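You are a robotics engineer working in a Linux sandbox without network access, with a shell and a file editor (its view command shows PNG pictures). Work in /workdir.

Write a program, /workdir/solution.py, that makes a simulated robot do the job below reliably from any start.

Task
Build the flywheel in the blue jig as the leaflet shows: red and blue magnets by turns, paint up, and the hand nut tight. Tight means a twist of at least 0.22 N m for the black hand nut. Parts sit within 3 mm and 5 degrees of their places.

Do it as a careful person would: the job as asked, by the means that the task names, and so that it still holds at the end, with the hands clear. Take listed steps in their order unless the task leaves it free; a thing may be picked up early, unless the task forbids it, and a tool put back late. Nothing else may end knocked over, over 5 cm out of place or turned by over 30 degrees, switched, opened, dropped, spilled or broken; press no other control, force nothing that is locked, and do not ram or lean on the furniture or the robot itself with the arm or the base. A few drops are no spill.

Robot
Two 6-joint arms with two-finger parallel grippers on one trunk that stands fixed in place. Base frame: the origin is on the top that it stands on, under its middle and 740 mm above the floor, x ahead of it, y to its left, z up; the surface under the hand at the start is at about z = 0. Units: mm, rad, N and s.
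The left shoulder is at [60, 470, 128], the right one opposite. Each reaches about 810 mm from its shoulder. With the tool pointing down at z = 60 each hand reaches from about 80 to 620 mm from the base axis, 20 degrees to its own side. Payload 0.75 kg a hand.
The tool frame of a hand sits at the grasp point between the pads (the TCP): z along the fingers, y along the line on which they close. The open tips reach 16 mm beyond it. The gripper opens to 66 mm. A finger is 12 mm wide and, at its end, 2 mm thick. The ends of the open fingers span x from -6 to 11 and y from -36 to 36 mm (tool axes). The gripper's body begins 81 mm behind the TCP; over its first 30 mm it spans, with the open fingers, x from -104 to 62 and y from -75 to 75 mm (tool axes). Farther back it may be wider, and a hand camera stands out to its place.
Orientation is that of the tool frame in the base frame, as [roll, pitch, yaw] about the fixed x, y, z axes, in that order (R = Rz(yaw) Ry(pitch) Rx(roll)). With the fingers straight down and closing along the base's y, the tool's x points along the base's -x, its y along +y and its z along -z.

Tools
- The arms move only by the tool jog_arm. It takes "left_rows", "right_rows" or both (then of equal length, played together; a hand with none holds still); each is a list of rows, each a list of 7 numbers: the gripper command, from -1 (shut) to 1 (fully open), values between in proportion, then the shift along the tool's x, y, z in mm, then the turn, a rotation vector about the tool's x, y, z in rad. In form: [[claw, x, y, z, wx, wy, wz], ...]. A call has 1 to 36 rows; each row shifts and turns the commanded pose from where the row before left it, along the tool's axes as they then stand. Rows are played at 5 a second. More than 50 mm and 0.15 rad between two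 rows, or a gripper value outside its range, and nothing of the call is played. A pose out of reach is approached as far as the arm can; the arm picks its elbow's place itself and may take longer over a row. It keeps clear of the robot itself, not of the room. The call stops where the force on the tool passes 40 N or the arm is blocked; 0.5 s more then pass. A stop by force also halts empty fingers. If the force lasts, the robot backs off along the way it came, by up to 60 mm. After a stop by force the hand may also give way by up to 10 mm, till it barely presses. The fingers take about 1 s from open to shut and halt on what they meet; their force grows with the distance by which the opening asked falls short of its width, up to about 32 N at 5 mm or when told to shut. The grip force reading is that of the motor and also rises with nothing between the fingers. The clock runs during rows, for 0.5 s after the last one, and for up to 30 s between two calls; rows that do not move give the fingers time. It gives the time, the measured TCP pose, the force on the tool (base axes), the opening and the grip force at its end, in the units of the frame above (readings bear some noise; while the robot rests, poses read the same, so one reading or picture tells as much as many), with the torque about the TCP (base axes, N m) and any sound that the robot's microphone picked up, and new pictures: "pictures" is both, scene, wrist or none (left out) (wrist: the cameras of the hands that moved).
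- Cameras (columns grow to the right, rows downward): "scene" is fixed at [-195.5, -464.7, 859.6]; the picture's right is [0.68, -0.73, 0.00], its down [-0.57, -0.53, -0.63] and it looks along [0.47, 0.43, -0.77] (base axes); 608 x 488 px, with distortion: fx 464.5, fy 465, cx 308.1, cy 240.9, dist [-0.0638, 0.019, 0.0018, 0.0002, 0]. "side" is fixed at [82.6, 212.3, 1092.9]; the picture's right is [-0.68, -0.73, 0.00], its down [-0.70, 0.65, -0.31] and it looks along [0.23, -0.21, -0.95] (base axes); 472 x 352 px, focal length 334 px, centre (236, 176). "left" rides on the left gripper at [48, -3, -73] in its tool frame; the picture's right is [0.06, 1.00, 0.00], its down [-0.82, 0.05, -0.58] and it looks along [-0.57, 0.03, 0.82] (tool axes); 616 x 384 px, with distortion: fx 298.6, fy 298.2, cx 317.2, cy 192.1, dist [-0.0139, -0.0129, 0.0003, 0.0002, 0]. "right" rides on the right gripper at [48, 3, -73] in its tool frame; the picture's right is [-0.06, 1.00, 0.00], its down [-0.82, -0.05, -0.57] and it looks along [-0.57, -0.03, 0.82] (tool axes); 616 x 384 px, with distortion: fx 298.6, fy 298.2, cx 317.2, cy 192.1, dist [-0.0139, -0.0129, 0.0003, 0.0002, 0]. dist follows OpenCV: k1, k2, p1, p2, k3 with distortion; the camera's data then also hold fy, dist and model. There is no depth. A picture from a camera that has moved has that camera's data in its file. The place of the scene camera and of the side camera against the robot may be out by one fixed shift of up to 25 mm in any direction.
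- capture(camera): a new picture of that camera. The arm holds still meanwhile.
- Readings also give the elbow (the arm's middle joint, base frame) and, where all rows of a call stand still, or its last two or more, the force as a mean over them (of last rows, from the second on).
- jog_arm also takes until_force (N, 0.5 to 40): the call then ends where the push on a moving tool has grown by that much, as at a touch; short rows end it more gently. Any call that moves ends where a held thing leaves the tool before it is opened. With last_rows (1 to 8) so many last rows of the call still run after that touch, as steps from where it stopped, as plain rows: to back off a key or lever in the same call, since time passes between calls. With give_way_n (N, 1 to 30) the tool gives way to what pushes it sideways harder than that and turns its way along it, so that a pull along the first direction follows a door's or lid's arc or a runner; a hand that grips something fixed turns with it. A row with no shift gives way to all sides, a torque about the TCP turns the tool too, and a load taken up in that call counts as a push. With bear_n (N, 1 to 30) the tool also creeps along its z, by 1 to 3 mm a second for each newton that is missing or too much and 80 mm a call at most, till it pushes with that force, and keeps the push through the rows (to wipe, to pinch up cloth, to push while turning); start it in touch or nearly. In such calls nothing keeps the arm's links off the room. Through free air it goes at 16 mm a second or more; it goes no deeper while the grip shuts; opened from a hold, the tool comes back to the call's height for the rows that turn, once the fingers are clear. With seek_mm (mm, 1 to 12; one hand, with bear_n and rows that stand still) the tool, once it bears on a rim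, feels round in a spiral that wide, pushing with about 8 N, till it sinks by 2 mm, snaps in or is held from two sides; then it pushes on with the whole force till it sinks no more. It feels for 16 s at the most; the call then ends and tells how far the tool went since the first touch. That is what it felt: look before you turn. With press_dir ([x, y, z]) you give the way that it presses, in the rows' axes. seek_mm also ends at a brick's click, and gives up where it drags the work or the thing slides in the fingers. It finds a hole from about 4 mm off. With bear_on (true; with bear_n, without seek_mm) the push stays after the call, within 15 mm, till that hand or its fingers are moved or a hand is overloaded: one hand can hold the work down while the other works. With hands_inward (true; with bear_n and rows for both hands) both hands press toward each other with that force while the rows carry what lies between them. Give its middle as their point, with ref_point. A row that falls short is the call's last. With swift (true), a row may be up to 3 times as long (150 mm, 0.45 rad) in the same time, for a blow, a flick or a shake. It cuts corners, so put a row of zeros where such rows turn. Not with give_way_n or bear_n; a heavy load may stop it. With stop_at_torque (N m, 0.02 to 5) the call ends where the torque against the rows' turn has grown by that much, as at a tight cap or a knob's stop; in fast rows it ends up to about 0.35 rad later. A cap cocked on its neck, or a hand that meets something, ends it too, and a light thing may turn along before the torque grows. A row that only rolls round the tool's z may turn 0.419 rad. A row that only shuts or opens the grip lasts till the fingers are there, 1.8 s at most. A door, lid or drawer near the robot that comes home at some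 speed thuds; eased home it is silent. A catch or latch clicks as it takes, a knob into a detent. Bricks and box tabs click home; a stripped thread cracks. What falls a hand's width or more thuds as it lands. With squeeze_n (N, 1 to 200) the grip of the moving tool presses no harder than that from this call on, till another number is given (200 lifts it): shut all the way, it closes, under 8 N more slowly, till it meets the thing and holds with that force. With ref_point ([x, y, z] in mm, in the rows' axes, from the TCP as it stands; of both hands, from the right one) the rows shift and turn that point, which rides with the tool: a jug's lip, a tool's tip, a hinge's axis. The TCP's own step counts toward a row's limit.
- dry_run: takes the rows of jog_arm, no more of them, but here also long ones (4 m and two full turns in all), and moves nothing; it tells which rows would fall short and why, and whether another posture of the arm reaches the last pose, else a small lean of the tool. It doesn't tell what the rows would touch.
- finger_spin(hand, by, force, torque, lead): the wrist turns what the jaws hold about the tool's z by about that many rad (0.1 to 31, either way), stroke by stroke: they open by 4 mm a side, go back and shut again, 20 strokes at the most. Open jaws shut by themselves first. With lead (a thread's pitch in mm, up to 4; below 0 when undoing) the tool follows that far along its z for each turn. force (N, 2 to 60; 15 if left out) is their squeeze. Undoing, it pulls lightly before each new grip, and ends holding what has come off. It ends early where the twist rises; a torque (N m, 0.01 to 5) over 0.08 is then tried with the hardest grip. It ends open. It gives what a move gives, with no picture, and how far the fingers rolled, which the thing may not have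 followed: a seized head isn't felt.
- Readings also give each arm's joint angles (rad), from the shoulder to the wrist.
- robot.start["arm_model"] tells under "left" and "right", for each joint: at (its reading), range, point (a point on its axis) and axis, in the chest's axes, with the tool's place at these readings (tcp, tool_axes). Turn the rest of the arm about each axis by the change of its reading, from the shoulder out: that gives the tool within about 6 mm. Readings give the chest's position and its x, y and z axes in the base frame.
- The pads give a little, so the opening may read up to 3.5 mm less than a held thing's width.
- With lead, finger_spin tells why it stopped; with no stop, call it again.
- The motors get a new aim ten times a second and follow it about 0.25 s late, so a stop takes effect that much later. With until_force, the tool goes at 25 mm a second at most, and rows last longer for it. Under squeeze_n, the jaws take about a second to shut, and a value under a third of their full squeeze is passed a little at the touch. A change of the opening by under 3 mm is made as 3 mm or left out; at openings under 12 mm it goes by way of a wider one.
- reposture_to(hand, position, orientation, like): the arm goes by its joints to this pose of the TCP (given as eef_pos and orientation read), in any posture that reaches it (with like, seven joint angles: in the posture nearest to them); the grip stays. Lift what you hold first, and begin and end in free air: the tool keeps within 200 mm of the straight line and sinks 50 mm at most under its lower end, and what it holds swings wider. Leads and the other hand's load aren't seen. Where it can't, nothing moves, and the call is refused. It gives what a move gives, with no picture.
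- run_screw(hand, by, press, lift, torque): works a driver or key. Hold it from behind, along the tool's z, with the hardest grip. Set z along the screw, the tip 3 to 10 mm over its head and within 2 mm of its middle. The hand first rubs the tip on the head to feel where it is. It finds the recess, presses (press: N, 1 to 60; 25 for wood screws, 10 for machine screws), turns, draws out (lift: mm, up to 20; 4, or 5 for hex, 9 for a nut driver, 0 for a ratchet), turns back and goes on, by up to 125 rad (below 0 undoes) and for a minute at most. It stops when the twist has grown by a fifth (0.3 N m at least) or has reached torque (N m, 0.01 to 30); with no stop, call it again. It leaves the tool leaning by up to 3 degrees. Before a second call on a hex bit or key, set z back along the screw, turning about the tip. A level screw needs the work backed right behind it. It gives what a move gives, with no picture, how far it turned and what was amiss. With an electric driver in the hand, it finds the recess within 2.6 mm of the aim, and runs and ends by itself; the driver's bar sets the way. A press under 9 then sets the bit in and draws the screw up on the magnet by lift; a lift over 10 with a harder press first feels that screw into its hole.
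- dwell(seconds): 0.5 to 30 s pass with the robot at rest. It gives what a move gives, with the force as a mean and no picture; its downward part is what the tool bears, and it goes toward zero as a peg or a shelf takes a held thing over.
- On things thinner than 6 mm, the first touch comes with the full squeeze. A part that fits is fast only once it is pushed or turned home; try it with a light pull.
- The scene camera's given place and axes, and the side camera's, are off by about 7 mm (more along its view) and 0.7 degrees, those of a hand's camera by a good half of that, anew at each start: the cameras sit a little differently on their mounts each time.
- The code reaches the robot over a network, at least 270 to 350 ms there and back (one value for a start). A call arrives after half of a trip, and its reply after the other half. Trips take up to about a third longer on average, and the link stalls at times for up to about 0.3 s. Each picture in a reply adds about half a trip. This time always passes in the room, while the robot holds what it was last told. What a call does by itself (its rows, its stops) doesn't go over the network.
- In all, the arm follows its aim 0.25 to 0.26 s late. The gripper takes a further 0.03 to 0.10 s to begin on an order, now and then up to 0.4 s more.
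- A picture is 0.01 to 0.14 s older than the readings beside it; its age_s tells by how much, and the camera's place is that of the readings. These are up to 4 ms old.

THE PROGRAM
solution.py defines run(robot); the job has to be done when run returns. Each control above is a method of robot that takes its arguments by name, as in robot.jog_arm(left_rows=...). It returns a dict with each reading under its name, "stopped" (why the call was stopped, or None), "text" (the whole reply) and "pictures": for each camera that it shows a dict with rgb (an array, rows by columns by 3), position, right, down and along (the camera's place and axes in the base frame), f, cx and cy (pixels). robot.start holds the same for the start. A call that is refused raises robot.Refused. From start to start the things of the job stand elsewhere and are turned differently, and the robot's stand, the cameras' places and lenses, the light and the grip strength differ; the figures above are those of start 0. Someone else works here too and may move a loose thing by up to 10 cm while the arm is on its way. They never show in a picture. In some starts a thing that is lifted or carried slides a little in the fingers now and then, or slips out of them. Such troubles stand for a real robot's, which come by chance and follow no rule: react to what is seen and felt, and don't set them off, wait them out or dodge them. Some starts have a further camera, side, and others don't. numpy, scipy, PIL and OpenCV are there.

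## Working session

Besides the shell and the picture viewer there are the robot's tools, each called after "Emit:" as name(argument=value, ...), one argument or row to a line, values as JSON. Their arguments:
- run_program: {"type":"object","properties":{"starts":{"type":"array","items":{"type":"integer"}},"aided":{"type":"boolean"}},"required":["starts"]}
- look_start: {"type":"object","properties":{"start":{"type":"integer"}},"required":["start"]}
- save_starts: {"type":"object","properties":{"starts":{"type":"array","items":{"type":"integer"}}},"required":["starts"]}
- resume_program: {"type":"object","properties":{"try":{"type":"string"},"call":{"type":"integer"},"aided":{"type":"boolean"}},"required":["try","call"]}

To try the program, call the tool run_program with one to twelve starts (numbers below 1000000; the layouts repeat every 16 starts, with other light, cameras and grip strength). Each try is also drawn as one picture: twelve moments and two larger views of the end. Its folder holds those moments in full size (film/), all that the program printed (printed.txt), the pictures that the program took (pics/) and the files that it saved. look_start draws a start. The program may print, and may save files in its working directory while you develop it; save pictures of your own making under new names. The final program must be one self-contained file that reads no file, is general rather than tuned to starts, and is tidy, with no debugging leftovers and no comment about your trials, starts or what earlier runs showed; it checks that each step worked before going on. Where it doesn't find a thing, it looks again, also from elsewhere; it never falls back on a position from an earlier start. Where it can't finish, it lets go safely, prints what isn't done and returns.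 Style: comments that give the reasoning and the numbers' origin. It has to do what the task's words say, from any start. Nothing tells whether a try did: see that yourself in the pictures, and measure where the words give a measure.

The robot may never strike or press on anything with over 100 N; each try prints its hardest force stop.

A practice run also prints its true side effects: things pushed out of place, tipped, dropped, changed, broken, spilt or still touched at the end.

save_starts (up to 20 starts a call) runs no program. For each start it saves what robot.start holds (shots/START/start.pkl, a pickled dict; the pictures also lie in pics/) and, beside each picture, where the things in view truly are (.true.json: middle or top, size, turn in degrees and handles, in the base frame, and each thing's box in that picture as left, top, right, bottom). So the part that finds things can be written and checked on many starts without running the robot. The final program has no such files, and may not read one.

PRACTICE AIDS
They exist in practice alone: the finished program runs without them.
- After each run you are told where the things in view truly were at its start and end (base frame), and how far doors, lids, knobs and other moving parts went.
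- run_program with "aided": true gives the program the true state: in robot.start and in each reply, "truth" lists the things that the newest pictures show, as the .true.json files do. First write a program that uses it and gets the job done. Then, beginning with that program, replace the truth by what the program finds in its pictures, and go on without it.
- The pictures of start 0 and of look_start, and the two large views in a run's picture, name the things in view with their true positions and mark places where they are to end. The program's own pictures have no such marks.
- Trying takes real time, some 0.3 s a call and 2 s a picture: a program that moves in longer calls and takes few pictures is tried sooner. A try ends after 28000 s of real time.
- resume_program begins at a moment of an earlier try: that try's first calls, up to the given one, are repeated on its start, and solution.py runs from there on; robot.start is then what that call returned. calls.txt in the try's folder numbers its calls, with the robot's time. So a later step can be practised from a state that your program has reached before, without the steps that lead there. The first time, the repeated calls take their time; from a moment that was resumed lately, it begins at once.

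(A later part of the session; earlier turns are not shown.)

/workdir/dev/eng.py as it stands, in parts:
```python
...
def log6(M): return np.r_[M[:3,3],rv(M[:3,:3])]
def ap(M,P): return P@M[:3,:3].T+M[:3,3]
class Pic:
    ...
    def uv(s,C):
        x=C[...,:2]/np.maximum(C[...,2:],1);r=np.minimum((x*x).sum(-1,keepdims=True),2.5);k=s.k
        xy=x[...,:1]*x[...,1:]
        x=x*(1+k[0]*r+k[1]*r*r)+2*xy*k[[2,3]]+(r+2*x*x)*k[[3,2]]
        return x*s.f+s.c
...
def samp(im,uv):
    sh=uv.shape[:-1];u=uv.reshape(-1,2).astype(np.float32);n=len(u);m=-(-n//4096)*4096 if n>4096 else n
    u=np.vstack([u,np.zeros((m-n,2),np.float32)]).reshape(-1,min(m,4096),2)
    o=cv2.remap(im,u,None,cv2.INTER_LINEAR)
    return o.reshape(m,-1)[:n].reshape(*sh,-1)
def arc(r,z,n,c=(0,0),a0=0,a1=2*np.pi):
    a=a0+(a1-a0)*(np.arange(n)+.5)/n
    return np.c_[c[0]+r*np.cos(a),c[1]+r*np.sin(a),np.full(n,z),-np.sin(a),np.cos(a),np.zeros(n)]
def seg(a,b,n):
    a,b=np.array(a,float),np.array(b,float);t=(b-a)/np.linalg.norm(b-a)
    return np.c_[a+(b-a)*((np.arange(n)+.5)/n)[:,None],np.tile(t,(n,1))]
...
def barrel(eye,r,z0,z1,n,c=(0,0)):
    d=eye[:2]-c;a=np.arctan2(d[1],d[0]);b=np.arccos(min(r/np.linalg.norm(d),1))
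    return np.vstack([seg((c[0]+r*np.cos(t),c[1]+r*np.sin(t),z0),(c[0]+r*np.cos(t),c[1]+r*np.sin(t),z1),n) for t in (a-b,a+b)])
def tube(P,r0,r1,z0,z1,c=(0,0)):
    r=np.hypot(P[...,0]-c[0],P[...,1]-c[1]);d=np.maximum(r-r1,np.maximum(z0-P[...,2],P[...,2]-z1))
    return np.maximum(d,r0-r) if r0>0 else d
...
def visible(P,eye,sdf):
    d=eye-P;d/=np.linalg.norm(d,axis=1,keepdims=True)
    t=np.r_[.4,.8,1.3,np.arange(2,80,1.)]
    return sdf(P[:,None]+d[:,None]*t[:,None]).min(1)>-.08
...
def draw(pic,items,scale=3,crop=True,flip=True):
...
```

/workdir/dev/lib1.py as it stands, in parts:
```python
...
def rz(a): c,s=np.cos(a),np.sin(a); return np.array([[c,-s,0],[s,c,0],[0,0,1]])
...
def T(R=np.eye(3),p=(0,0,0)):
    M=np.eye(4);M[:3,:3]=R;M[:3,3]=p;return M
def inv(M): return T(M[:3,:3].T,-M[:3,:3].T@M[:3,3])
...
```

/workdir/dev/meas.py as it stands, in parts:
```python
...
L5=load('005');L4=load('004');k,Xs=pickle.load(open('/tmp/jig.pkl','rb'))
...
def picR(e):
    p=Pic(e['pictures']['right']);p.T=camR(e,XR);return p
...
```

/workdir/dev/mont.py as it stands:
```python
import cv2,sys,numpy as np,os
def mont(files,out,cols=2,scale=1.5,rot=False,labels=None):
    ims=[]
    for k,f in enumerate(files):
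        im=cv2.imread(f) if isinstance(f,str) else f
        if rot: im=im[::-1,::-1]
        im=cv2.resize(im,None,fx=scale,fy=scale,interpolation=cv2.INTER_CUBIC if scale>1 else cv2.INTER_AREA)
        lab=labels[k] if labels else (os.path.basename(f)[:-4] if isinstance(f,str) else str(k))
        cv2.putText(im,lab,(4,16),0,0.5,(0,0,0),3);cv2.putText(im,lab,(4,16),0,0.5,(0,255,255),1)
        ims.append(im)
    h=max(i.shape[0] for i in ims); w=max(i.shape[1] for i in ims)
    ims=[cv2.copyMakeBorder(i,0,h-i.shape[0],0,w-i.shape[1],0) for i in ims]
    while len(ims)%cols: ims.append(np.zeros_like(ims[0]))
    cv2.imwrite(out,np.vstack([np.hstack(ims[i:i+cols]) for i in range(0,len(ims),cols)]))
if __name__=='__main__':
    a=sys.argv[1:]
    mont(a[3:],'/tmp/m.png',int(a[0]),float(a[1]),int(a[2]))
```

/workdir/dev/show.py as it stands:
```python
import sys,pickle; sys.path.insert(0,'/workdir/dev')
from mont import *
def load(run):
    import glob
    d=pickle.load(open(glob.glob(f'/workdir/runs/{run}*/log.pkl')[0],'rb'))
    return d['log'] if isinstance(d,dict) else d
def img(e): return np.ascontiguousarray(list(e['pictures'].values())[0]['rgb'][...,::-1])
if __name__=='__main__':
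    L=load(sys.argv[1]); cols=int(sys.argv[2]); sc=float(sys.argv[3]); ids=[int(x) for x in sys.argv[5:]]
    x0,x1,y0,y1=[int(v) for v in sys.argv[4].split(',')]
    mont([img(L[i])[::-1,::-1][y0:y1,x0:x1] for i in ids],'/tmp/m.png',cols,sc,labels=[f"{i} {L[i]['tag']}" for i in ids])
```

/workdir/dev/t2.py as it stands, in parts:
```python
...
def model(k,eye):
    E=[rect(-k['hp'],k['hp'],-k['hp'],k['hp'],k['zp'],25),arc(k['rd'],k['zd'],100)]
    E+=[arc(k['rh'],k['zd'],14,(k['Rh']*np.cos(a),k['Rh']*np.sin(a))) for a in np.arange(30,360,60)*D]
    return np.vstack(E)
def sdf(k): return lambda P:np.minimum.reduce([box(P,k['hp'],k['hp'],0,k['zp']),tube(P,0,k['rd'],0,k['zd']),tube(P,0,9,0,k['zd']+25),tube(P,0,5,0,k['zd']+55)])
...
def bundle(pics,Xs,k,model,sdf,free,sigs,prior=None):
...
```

View /tmp/m1.png

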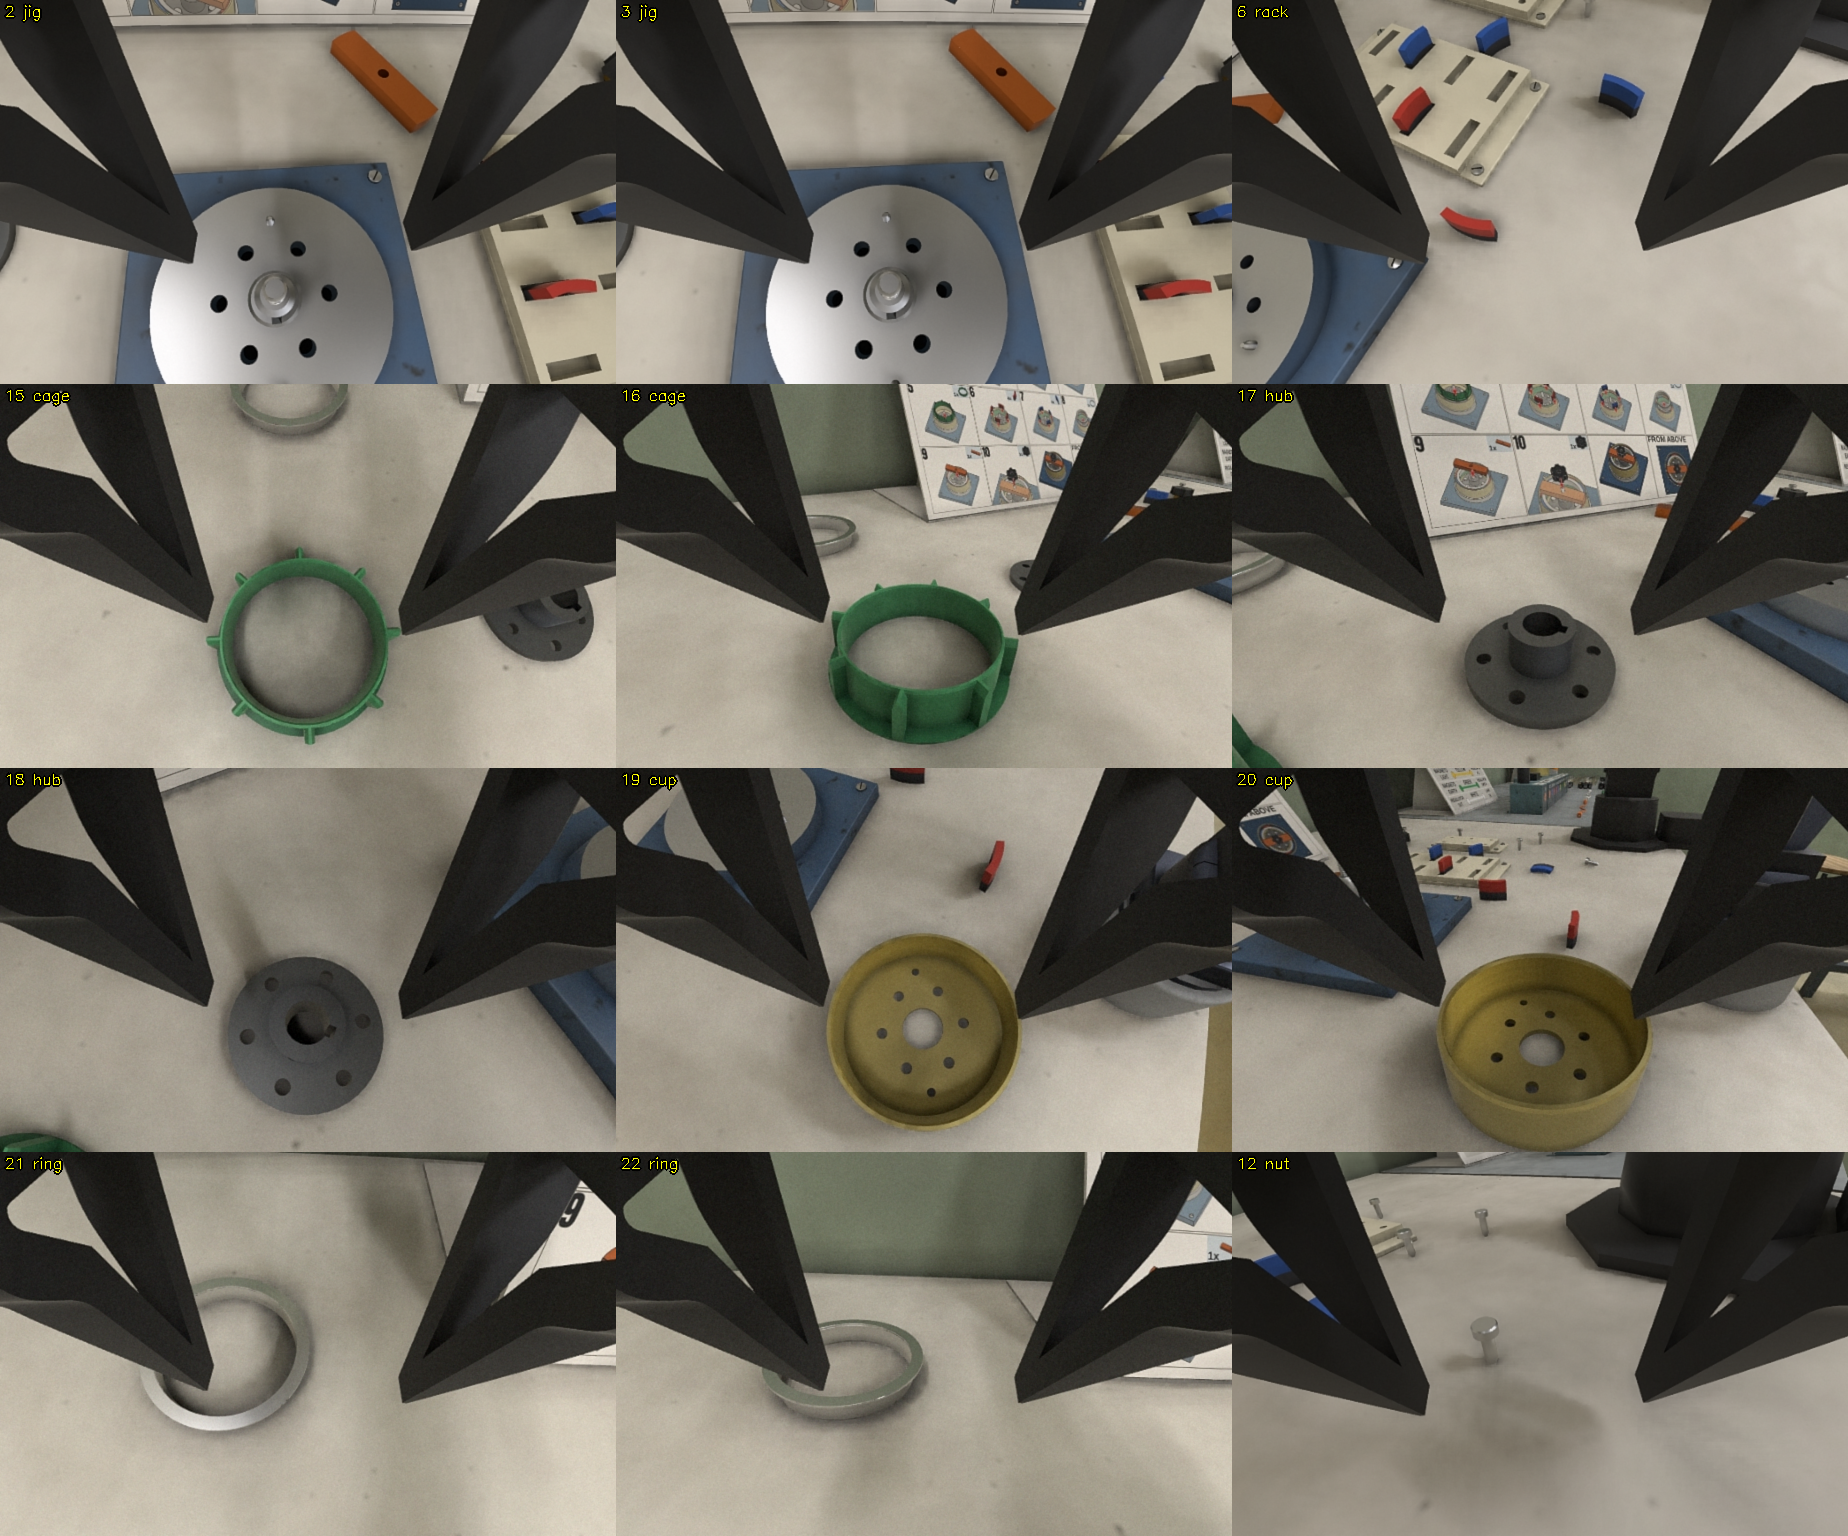

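View /tmp/m.png

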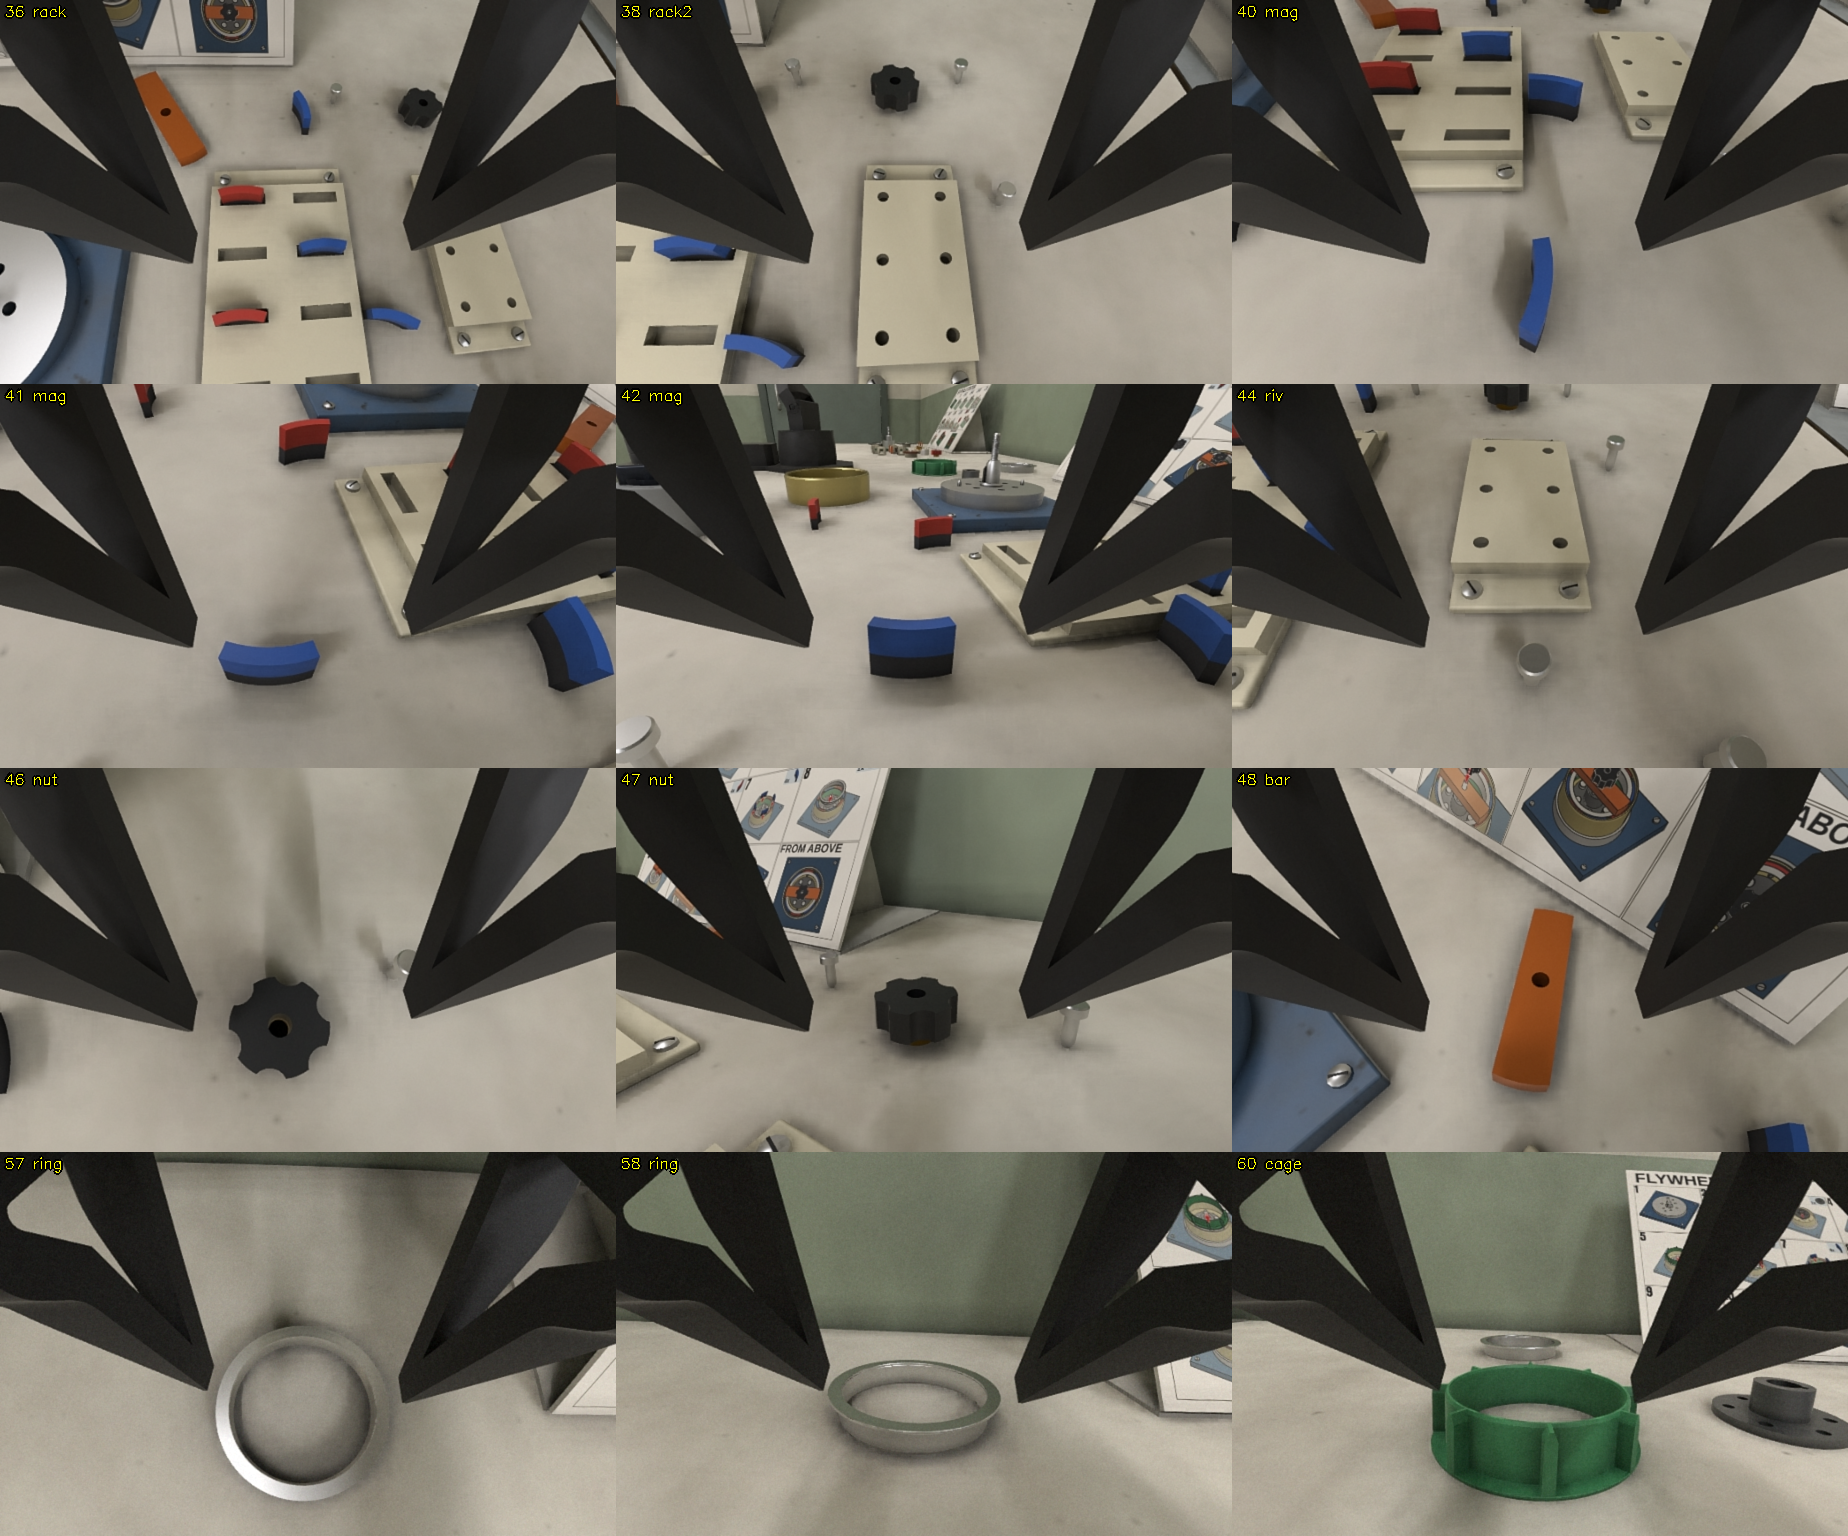

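```bash
cd /workdir/dev; python3 show.py 004 2 1.6 0,616,0,384 23 24 25 14
```

```text
(no output)
```

View /tmp/m.png

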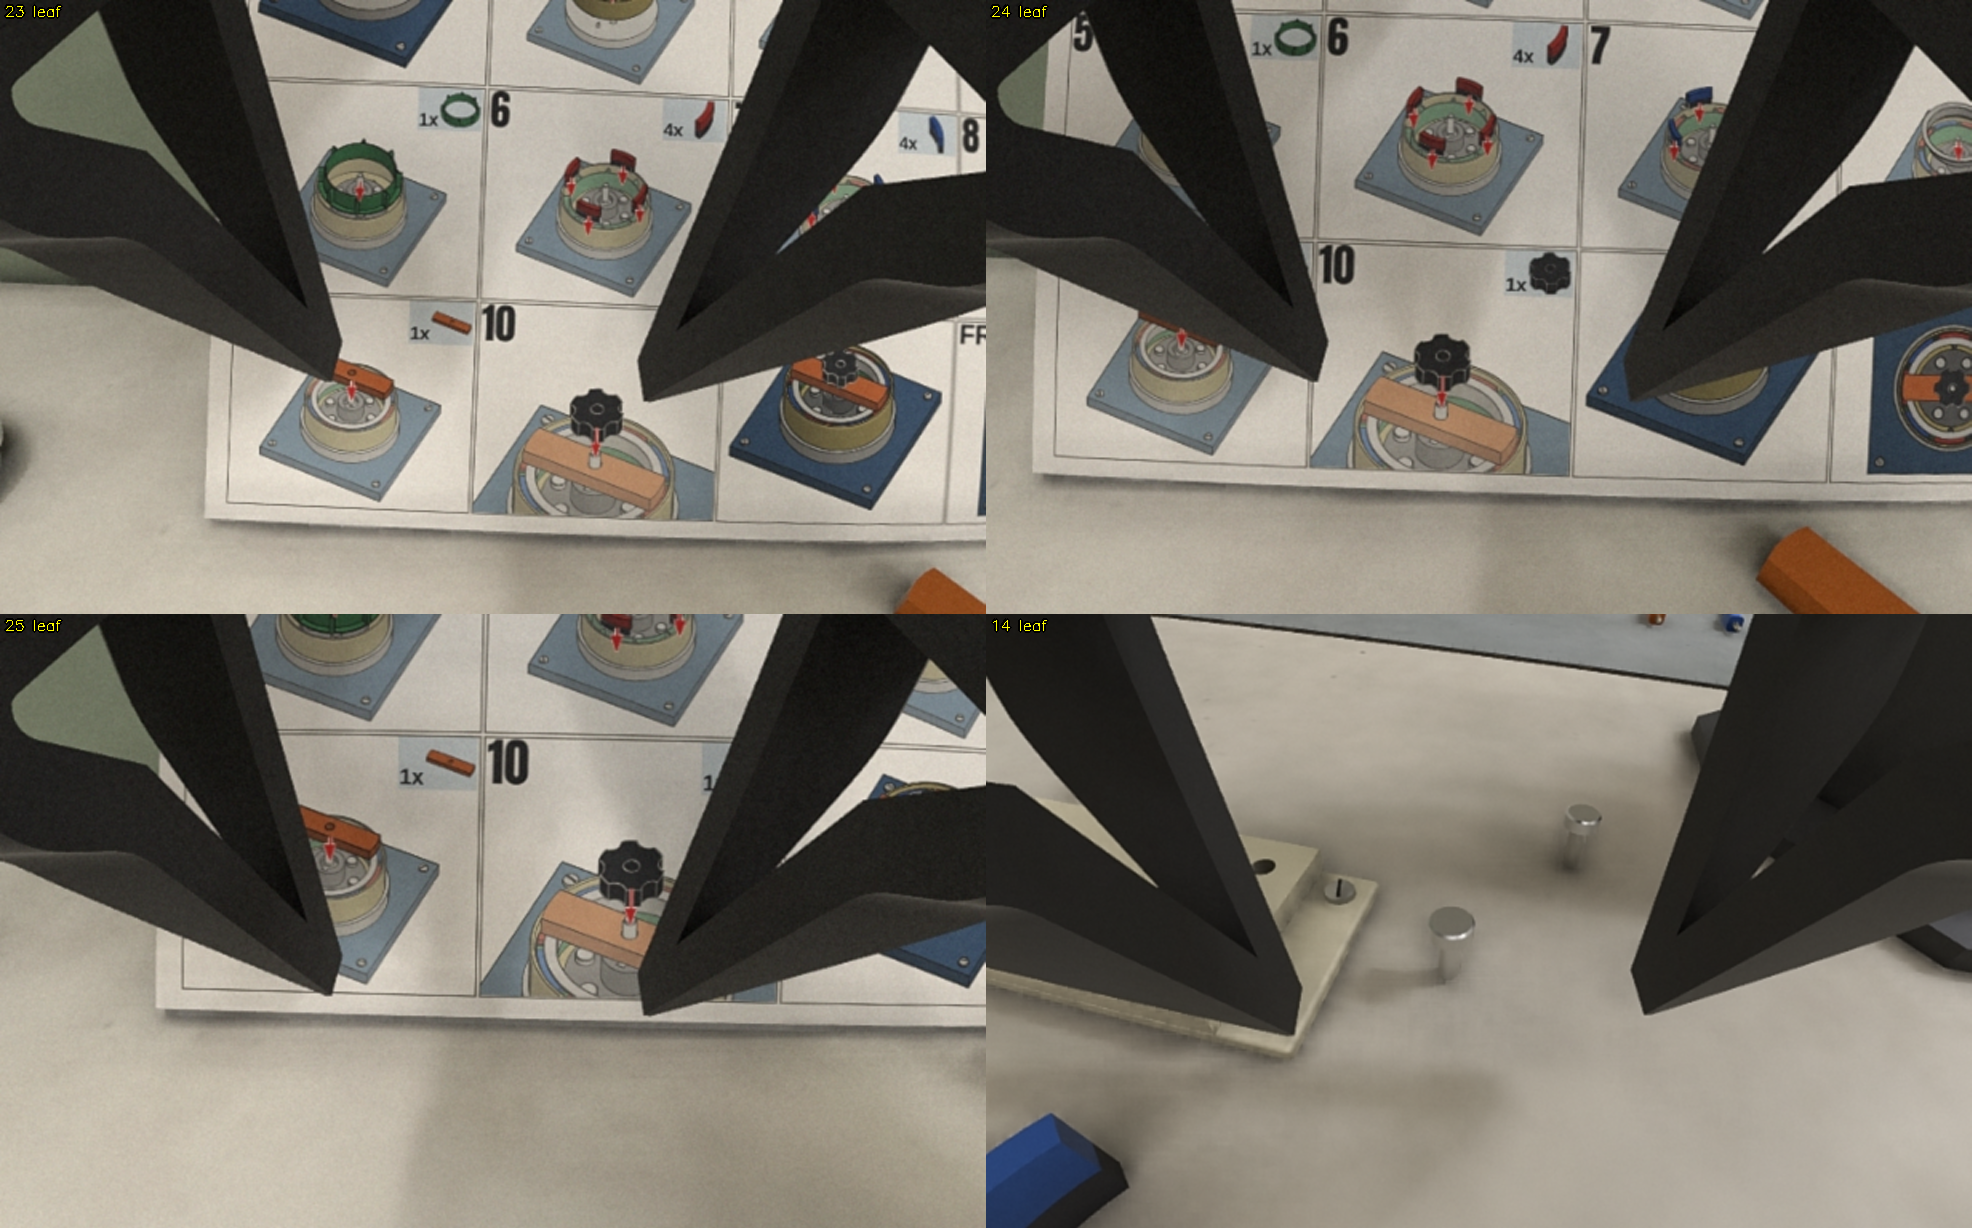

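```bash
cd /workdir/dev; python3 -c "
from show import *
import glob,json
seen={}
for f in glob.glob('/workdir/runs/00[4-7]*/log.pkl'):
    d=pickle.load(open(f,'rb'));L=d['log'] if isinstance(d,dict) else d
    for e in L:
        for t in e.get('truth',[]):
            if t['name'] not in seen: seen[t['name']]=t
            if t['name'] in('magnet liner','clamp bar','black hand nut'): seen[t['name']+f[14:24]]=t
for k,t in seen.items(): print(k,{a:b for a,b in t.items() if a!='name'})
L=load('004')
for t in L[0]['truth']: print(t)
" | cut -c1-260
```

```text
flywheel cup {'centre': [218.0, -15.0, 17.0], 'size': [111.0, 111.0, 34.0], 'yaw': 82.0, 'tilt': 0, 'foot_top_z': [0.0, 34.0]}
flywheel hub {'centre': [473.0, -144.0, 12.0], 'size': [72.0, 72.0, 24.0], 'yaw': 160.0, 'tilt': 0, 'foot_top_z': [0.0, 24.0]}
steel rivet {'centre': [521.0, -563.0, 11.0], 'size': [11.0, 11.0, 22.0], 'yaw': 140.0, 'tilt': 0, 'foot_top_z': [0.0, 22.0]}
magnet cage {'centre': [250.0, 187.0, 13.0], 'size': [103.0, 103.0, 26.0], 'yaw': 39.0, 'tilt': 0, 'foot_top_z': [0.0, 26.0]}
red magnet {'centre': [169.0, -301.0, 12.0], 'size': [8.0, 33.0, 24.0], 'yaw': -18.0, 'tilt': 0, 'foot_top_z': [0.0, 24.0]}
blue magnet {'centre': [200.0, -474.0, 12.0], 'size': [8.0, 33.0, 24.0], 'yaw': -135.0, 'tilt': 0, 'foot_top_z': [0.0, 24.0]}
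magnet liner {'centre': [332.0, 290.0, 8.0], 'size': [95.0, 95.0, 16.0], 'yaw': 120.0, 'tilt': 0, 'foot_top_z': [0.0, 16.0]}
magnet liner007_start1 {'centre': [529.0, 270.0, 8.0], 'size': [95.0, 95.0, 16.0], 'yaw': 10.0, 'tilt': 0, 'foot_top_z': [0.0, 16.0]}
magnet liner007_start6 {'centre': [386.0, 26.0, 8.0], 'size': [95.0, 95.0, 16.0], 'yaw': -132.0, 'tilt': 0, 'foot_top_z': [0.0, 16.0]}
clamp bar {'centre': [282.0, -671.0, 6.0], 'size': [101.0, 24.0, 12.0], 'yaw': 51.0, 'tilt': 0, 'foot_top_z': [0.0, 12.0]}
clamp bar007_start6 {'centre': [282.0, -671.0, 6.0], 'size': [101.0, 24.0, 12.0], 'yaw': 51.0, 'tilt': 0, 'foot_top_z': [0.0, 12.0]}
magnet liner007_start0 {'centre': [542.0, 367.0, 8.0], 'size': [95.0, 95.0, 16.0], 'yaw': 155.0, 'tilt': 0, 'foot_top_z': [0.0, 16.0]}
magnet liner006_start4 {'centre': [554.0, 323.0, 8.0], 'size': [95.0, 95.0, 16.0], 'yaw': 4.0, 'tilt': 0, 'foot_top_z': [0.0, 16.0]}
clamp bar006_start4 {'centre': [457.0, 21.0, 6.0], 'size': [101.0, 24.0, 12.0], 'yaw': -72.0, 'tilt': 0, 'foot_top_z': [0.0, 12.0]}
magnet liner004_start0 {'centre': [542.0, 367.0, 8.0], 'size': [95.0, 95.0, 16.0], 'yaw': 155.0, 'tilt': 0, 'foot_top_z': [0.0, 16.0]}
magnet liner005_start0 {'centre': [542.0, 367.0, 8.0], 'size': [95.0, 95.0, 16.0], 'yaw': 155.0, 'tilt': 0, 'foot_top_z': [0.0, 16.0]}
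{'name': 'flywheel cup', 'centre': [128.0, 111.0, 17.0], 'size': [111.0, 111.0, 34.0], 'yaw': -151.0, 'tilt': 0, 'foot_top_z': [0.0, 34.0]}
{'name': 'flywheel hub', 'centre': [367.0, 200.0, 12.0], 'size': [72.0, 72.0, 24.0], 'yaw': -51.0, 'tilt': 0, 'foot_top_z': [0.0, 24.0]}
{'name': 'steel rivet', 'centre': [104.0, -267.0, 11.0], 'size': [11.0, 11.0, 22.0], 'yaw': 154.0, 'tilt': 0, 'foot_top_z': [0.0, 22.0]}
{'name': 'steel rivet', 'centre': [246.0, -328.0, 11.0], 'size': [11.0, 11.0, 22.0], 'yaw': 41.0, 'tilt': 0, 'foot_top_z': [0.0, 22.0]}
{'name': 'steel rivet', 'centre': [498.0, -237.0, 11.0], 'size': [11.0, 11.0, 22.0], 'yaw': 97.0, 'tilt': 0, 'foot_top_z': [0.0, 22.0]}
{'name': 'steel rivet', 'centre': [386.0, -385.0, 11.0], 'size': [11.0, 11.0, 22.0], 'yaw': -64.0, 'tilt': 0, 'foot_top_z': [0.0, 22.0]}
{'name': 'steel rivet', 'centre': [217.0, -385.0, 11.0], 'size': [11.0, 11.0, 22.0], 'yaw': 83.0, 'tilt': 0, 'foot_top_z': [0.0, 22.0]}
{'name': 'magnet cage', 'centre': [338.0, 350.0, 13.0], 'size': [103.0, 103.0, 26.0], 'yaw': -63.0, 'tilt': 0, 'foot_top_z': [0.0, 26.0]}
{'name': 'red magnet', 'centre': [122.0, -22.0, 12.0], 'size': [8.0, 33.0, 24.0], 'yaw': 180.0, 'tilt': 0, 'foot_top_z': [0.0, 24.0]}
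{'name': 'blue magnet', 'centre': [181.0, -236.0, 12.0], 'size': [8.0, 33.0, 24.0], 'yaw': -100.0, 'tilt': 0, 'foot_top_z': [0.0, 24.0]}
{'name': 'red magnet', 'centre': [309.0, -152.0, 17.0], 'size': [8.0, 33.0, 24.0], 'yaw': 0.0, 'tilt': 0, 'foot_top_z': [5.0, 29.0]}
{'name': 'blue magnet', 'centre': [302.0, -251.0, 12.0], 'size': [8.0, 33.0, 24.0], 'yaw': -17.0, 'tilt': 0, 'foot_top_z': [0.0, 24.0]}
{'name': 'red magnet', 'centre': [224.0, -99.0, 12.0], 'size': [8.0, 33.0, 24.0], 'yaw': 100.0, 'tilt': 0, 'foot_top_z': [0.0, 24.0]}
{'name': 'blue magnet', 'centre': [351.0, -208.0, 17.0], 'size': [8.0, 33.0, 24.0], 'yaw': 0.0, 'tilt': 0, 'foot_top_z': [5.0, 29.0]}
{'name': 'red magnet', 'centre': [393.0, -152.0, 17.0], 'size': [8.0, 33.0, 24.0], 'yaw': 0.0, 'tilt': 0, 'foot_top_z': [5.0, 29.0]}
{'name': 'blue magnet', 'centre': [476.0, -204.0, 12.0], 'size': [8.0, 33.0, 24.0], 'yaw': -76.0, 'tilt': 0, 'foot_top_z': [0.0, 24.0]}
```

```bash
cd /workdir/dev; cat > m2.py <<'E'
from eng import *
from meas import picR,L4,L5
import t2
def fmask(L,h):
    mx=np.percentile(np.array([e['pictures'][h]['rgb'].max(2) for e in L if e['hand']==h and e[h+'_grip_width']>60]),80,axis=0)
    return 1-cv2.dilate((mx<100).astype(np.uint8),np.ones((7,7)))
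FM={'right':fmask(L5,'right'),'left':fmask(L4+L5,'left')}
def P(e):
    h=e['hand'];p=picR(e) if h=='right' else Pic(e['pictures'][h]);p.free=FM[h];return p
def coarse(p,X,k,model,sdf,yaws=(0,),R=25,dzs=(-8,-4,0,4,8)):
    g=np.sqrt((p.gx**2+p.gy**2).mean(2));g=g/(g+6)*p.free;g=cv2.GaussianBlur(g,(0,0),1.5);best=(-1,)
    G=np.stack(np.meshgrid(np.arange(-R,R,.8),np.arange(-R,R,.8)),-1).reshape(-1,2)
    for yaw in yaws:
      Y=X@T(rz(yaw*D));eye=inv(Y)[:3,3];E=model(k,eye);E=E[visible(E[:,:3],eye,sdf(k))][::2]
      for dz in dzs:
        C=ap(Y@T(p=[0,0,dz]),E[:,:3]);s=samp(g,p.uv(C[None]+np.c_[G,np.zeros(len(G))][:,None]))[...,0].mean(1)
        if s.max()>best[0]: best=(s.max(),T(p=np.r_[G[s.argmax()],0])@Y@T(p=[0,0,dz]))
    return best[1]
def fit(es,W,k,model,sdf,free,yaws=(0,),R=25,sc=3):
    pics=[P(e) for e in es];Xs=[coarse(p,inv(p.T)@W,k,model,sdf,yaws,R) for p in pics]
    t2.bundle(pics,Xs,k,model,sdf,[],[3,3,2,2,2])
    t2.bundle(pics,Xs,k,model,sdf,free,[2,2,1.5,1.5,1,1,1,1,.7,.7,.7,.7])
    ims=[]
    for p,X in zip(pics,Xs):
        eye=inv(X)[:3,3];E=model(k,eye);E=E[visible(E[:,:3],eye,sdf(k))];ims.append(draw(p,[(X,E,(0,0,255))],sc));print(log6(p.T@X)*[1,1,1,57.3,57.3,57.3])
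    return ims,pics,Xs
A6=np.arange(30,360,60)*D
def holes(R,r,z,A=A6,n=12): return np.vstack([arc(r,z,n,(R*np.cos(a),R*np.sin(a))) for a in A])
if __name__=='__main__':
    ims=[]
    k=dict(ro=55.5,ri=52.3,h=34,zf=3,rh=3.5,Rh=27,rc=13,Rp=41,rp=2.5)
    m=lambda k,eye:np.vstack([arc(k['ro'],k['h'],60),arc(k['ri'],k['h'],60),arc(k['ro'],0,40),barrel(eye,k['ro'],2,32,6),holes(k['Rh'],k['rh'],k['zf']),holes(k['Rp'],k['rp'],k['zf'],[0,np.pi]),arc(k['rc'],k['zf'],30)])
    s=lambda k:lambda P:np.minimum(tube(P,k['ri'],k['ro'],0,k['h']),tube(P,k['rc'],k['ro'],0,k['zf']))
    ims+=fit([L4[19],L4[20]],T(rz(-151*D),[128,111,0]),k,m,s,['ro','ri','h','zf','rh','rc','Rp','rp'],(-6,-3,0,3,6),sc=4)[0]
    k=dict(ro=36,zf=5,rb=15.5,h=24,ri=8.8,Rh=27,rh=3.5,kw=2.5,kr=12)
    m=lambda k,eye:np.vstack([arc(k['ro'],k['zf'],60),arc(k['ro'],0,40),barrel(eye,k['rb'],7,22,6),holes(k['Rh'],k['rh'],k['zf']),arc(k['rb'],k['h'],30),arc(k['ri'],k['h'],24,a0=-2.7,a1=2.7),seg((-9,k['kw'],k['h']),(-11.5,k['kw'],k['h']),3),seg((-9,-k['kw'],k['h']),(-11.5,-k['kw'],k['h']),3),seg((-k['kr'],-2,k['h']),(-k['kr'],2,k['h']),3)])
    s=lambda k:lambda P:np.minimum(tube(P,k['ri'],k['ro'],0,k['zf']),tube(P,k['ri'],k['rb'],0,k['h']))
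    ims+=fit([L4[17],L4[18]],T(rz(-51*D),[367,200,0]),k,m,s,['ro','zf','rb','h','ri','rh','kw','kr'],(-6,-3,0,3,6),sc=5)[0]
    mont(ims,'/tmp/m.png',2,1)
E
python3 m2.py
```

```text
{} rms [0.93 1.  ]
{'ro': 56.05, 'ri': 53.81, 'h': 34.98, 'zf': 4.87, 'rh': 3.66, 'rc': 13.68, 'Rp': 41.2, 'rp': 2.41} rms [0.3  0.36]
[ 129.4   111.42   -9.09    0.46    0.53 -144.55]
[ 129.42  107.28   -6.57   -0.35    2.29 -142.51]
{} rms [0.58 0.51]
{'ro': 36.61, 'zf': 4.86, 'rb': 15.7, 'h': 24.33, 'ri': 8.97, 'rh': 3.59, 'kw': 1.15, 'kr': 11.17} rms [0.22 0.26]
[372.47 197.22  -4.81  -0.23   0.98 -51.6 ]
[368.35 199.08  -6.64   1.2    1.   -52.32]
```

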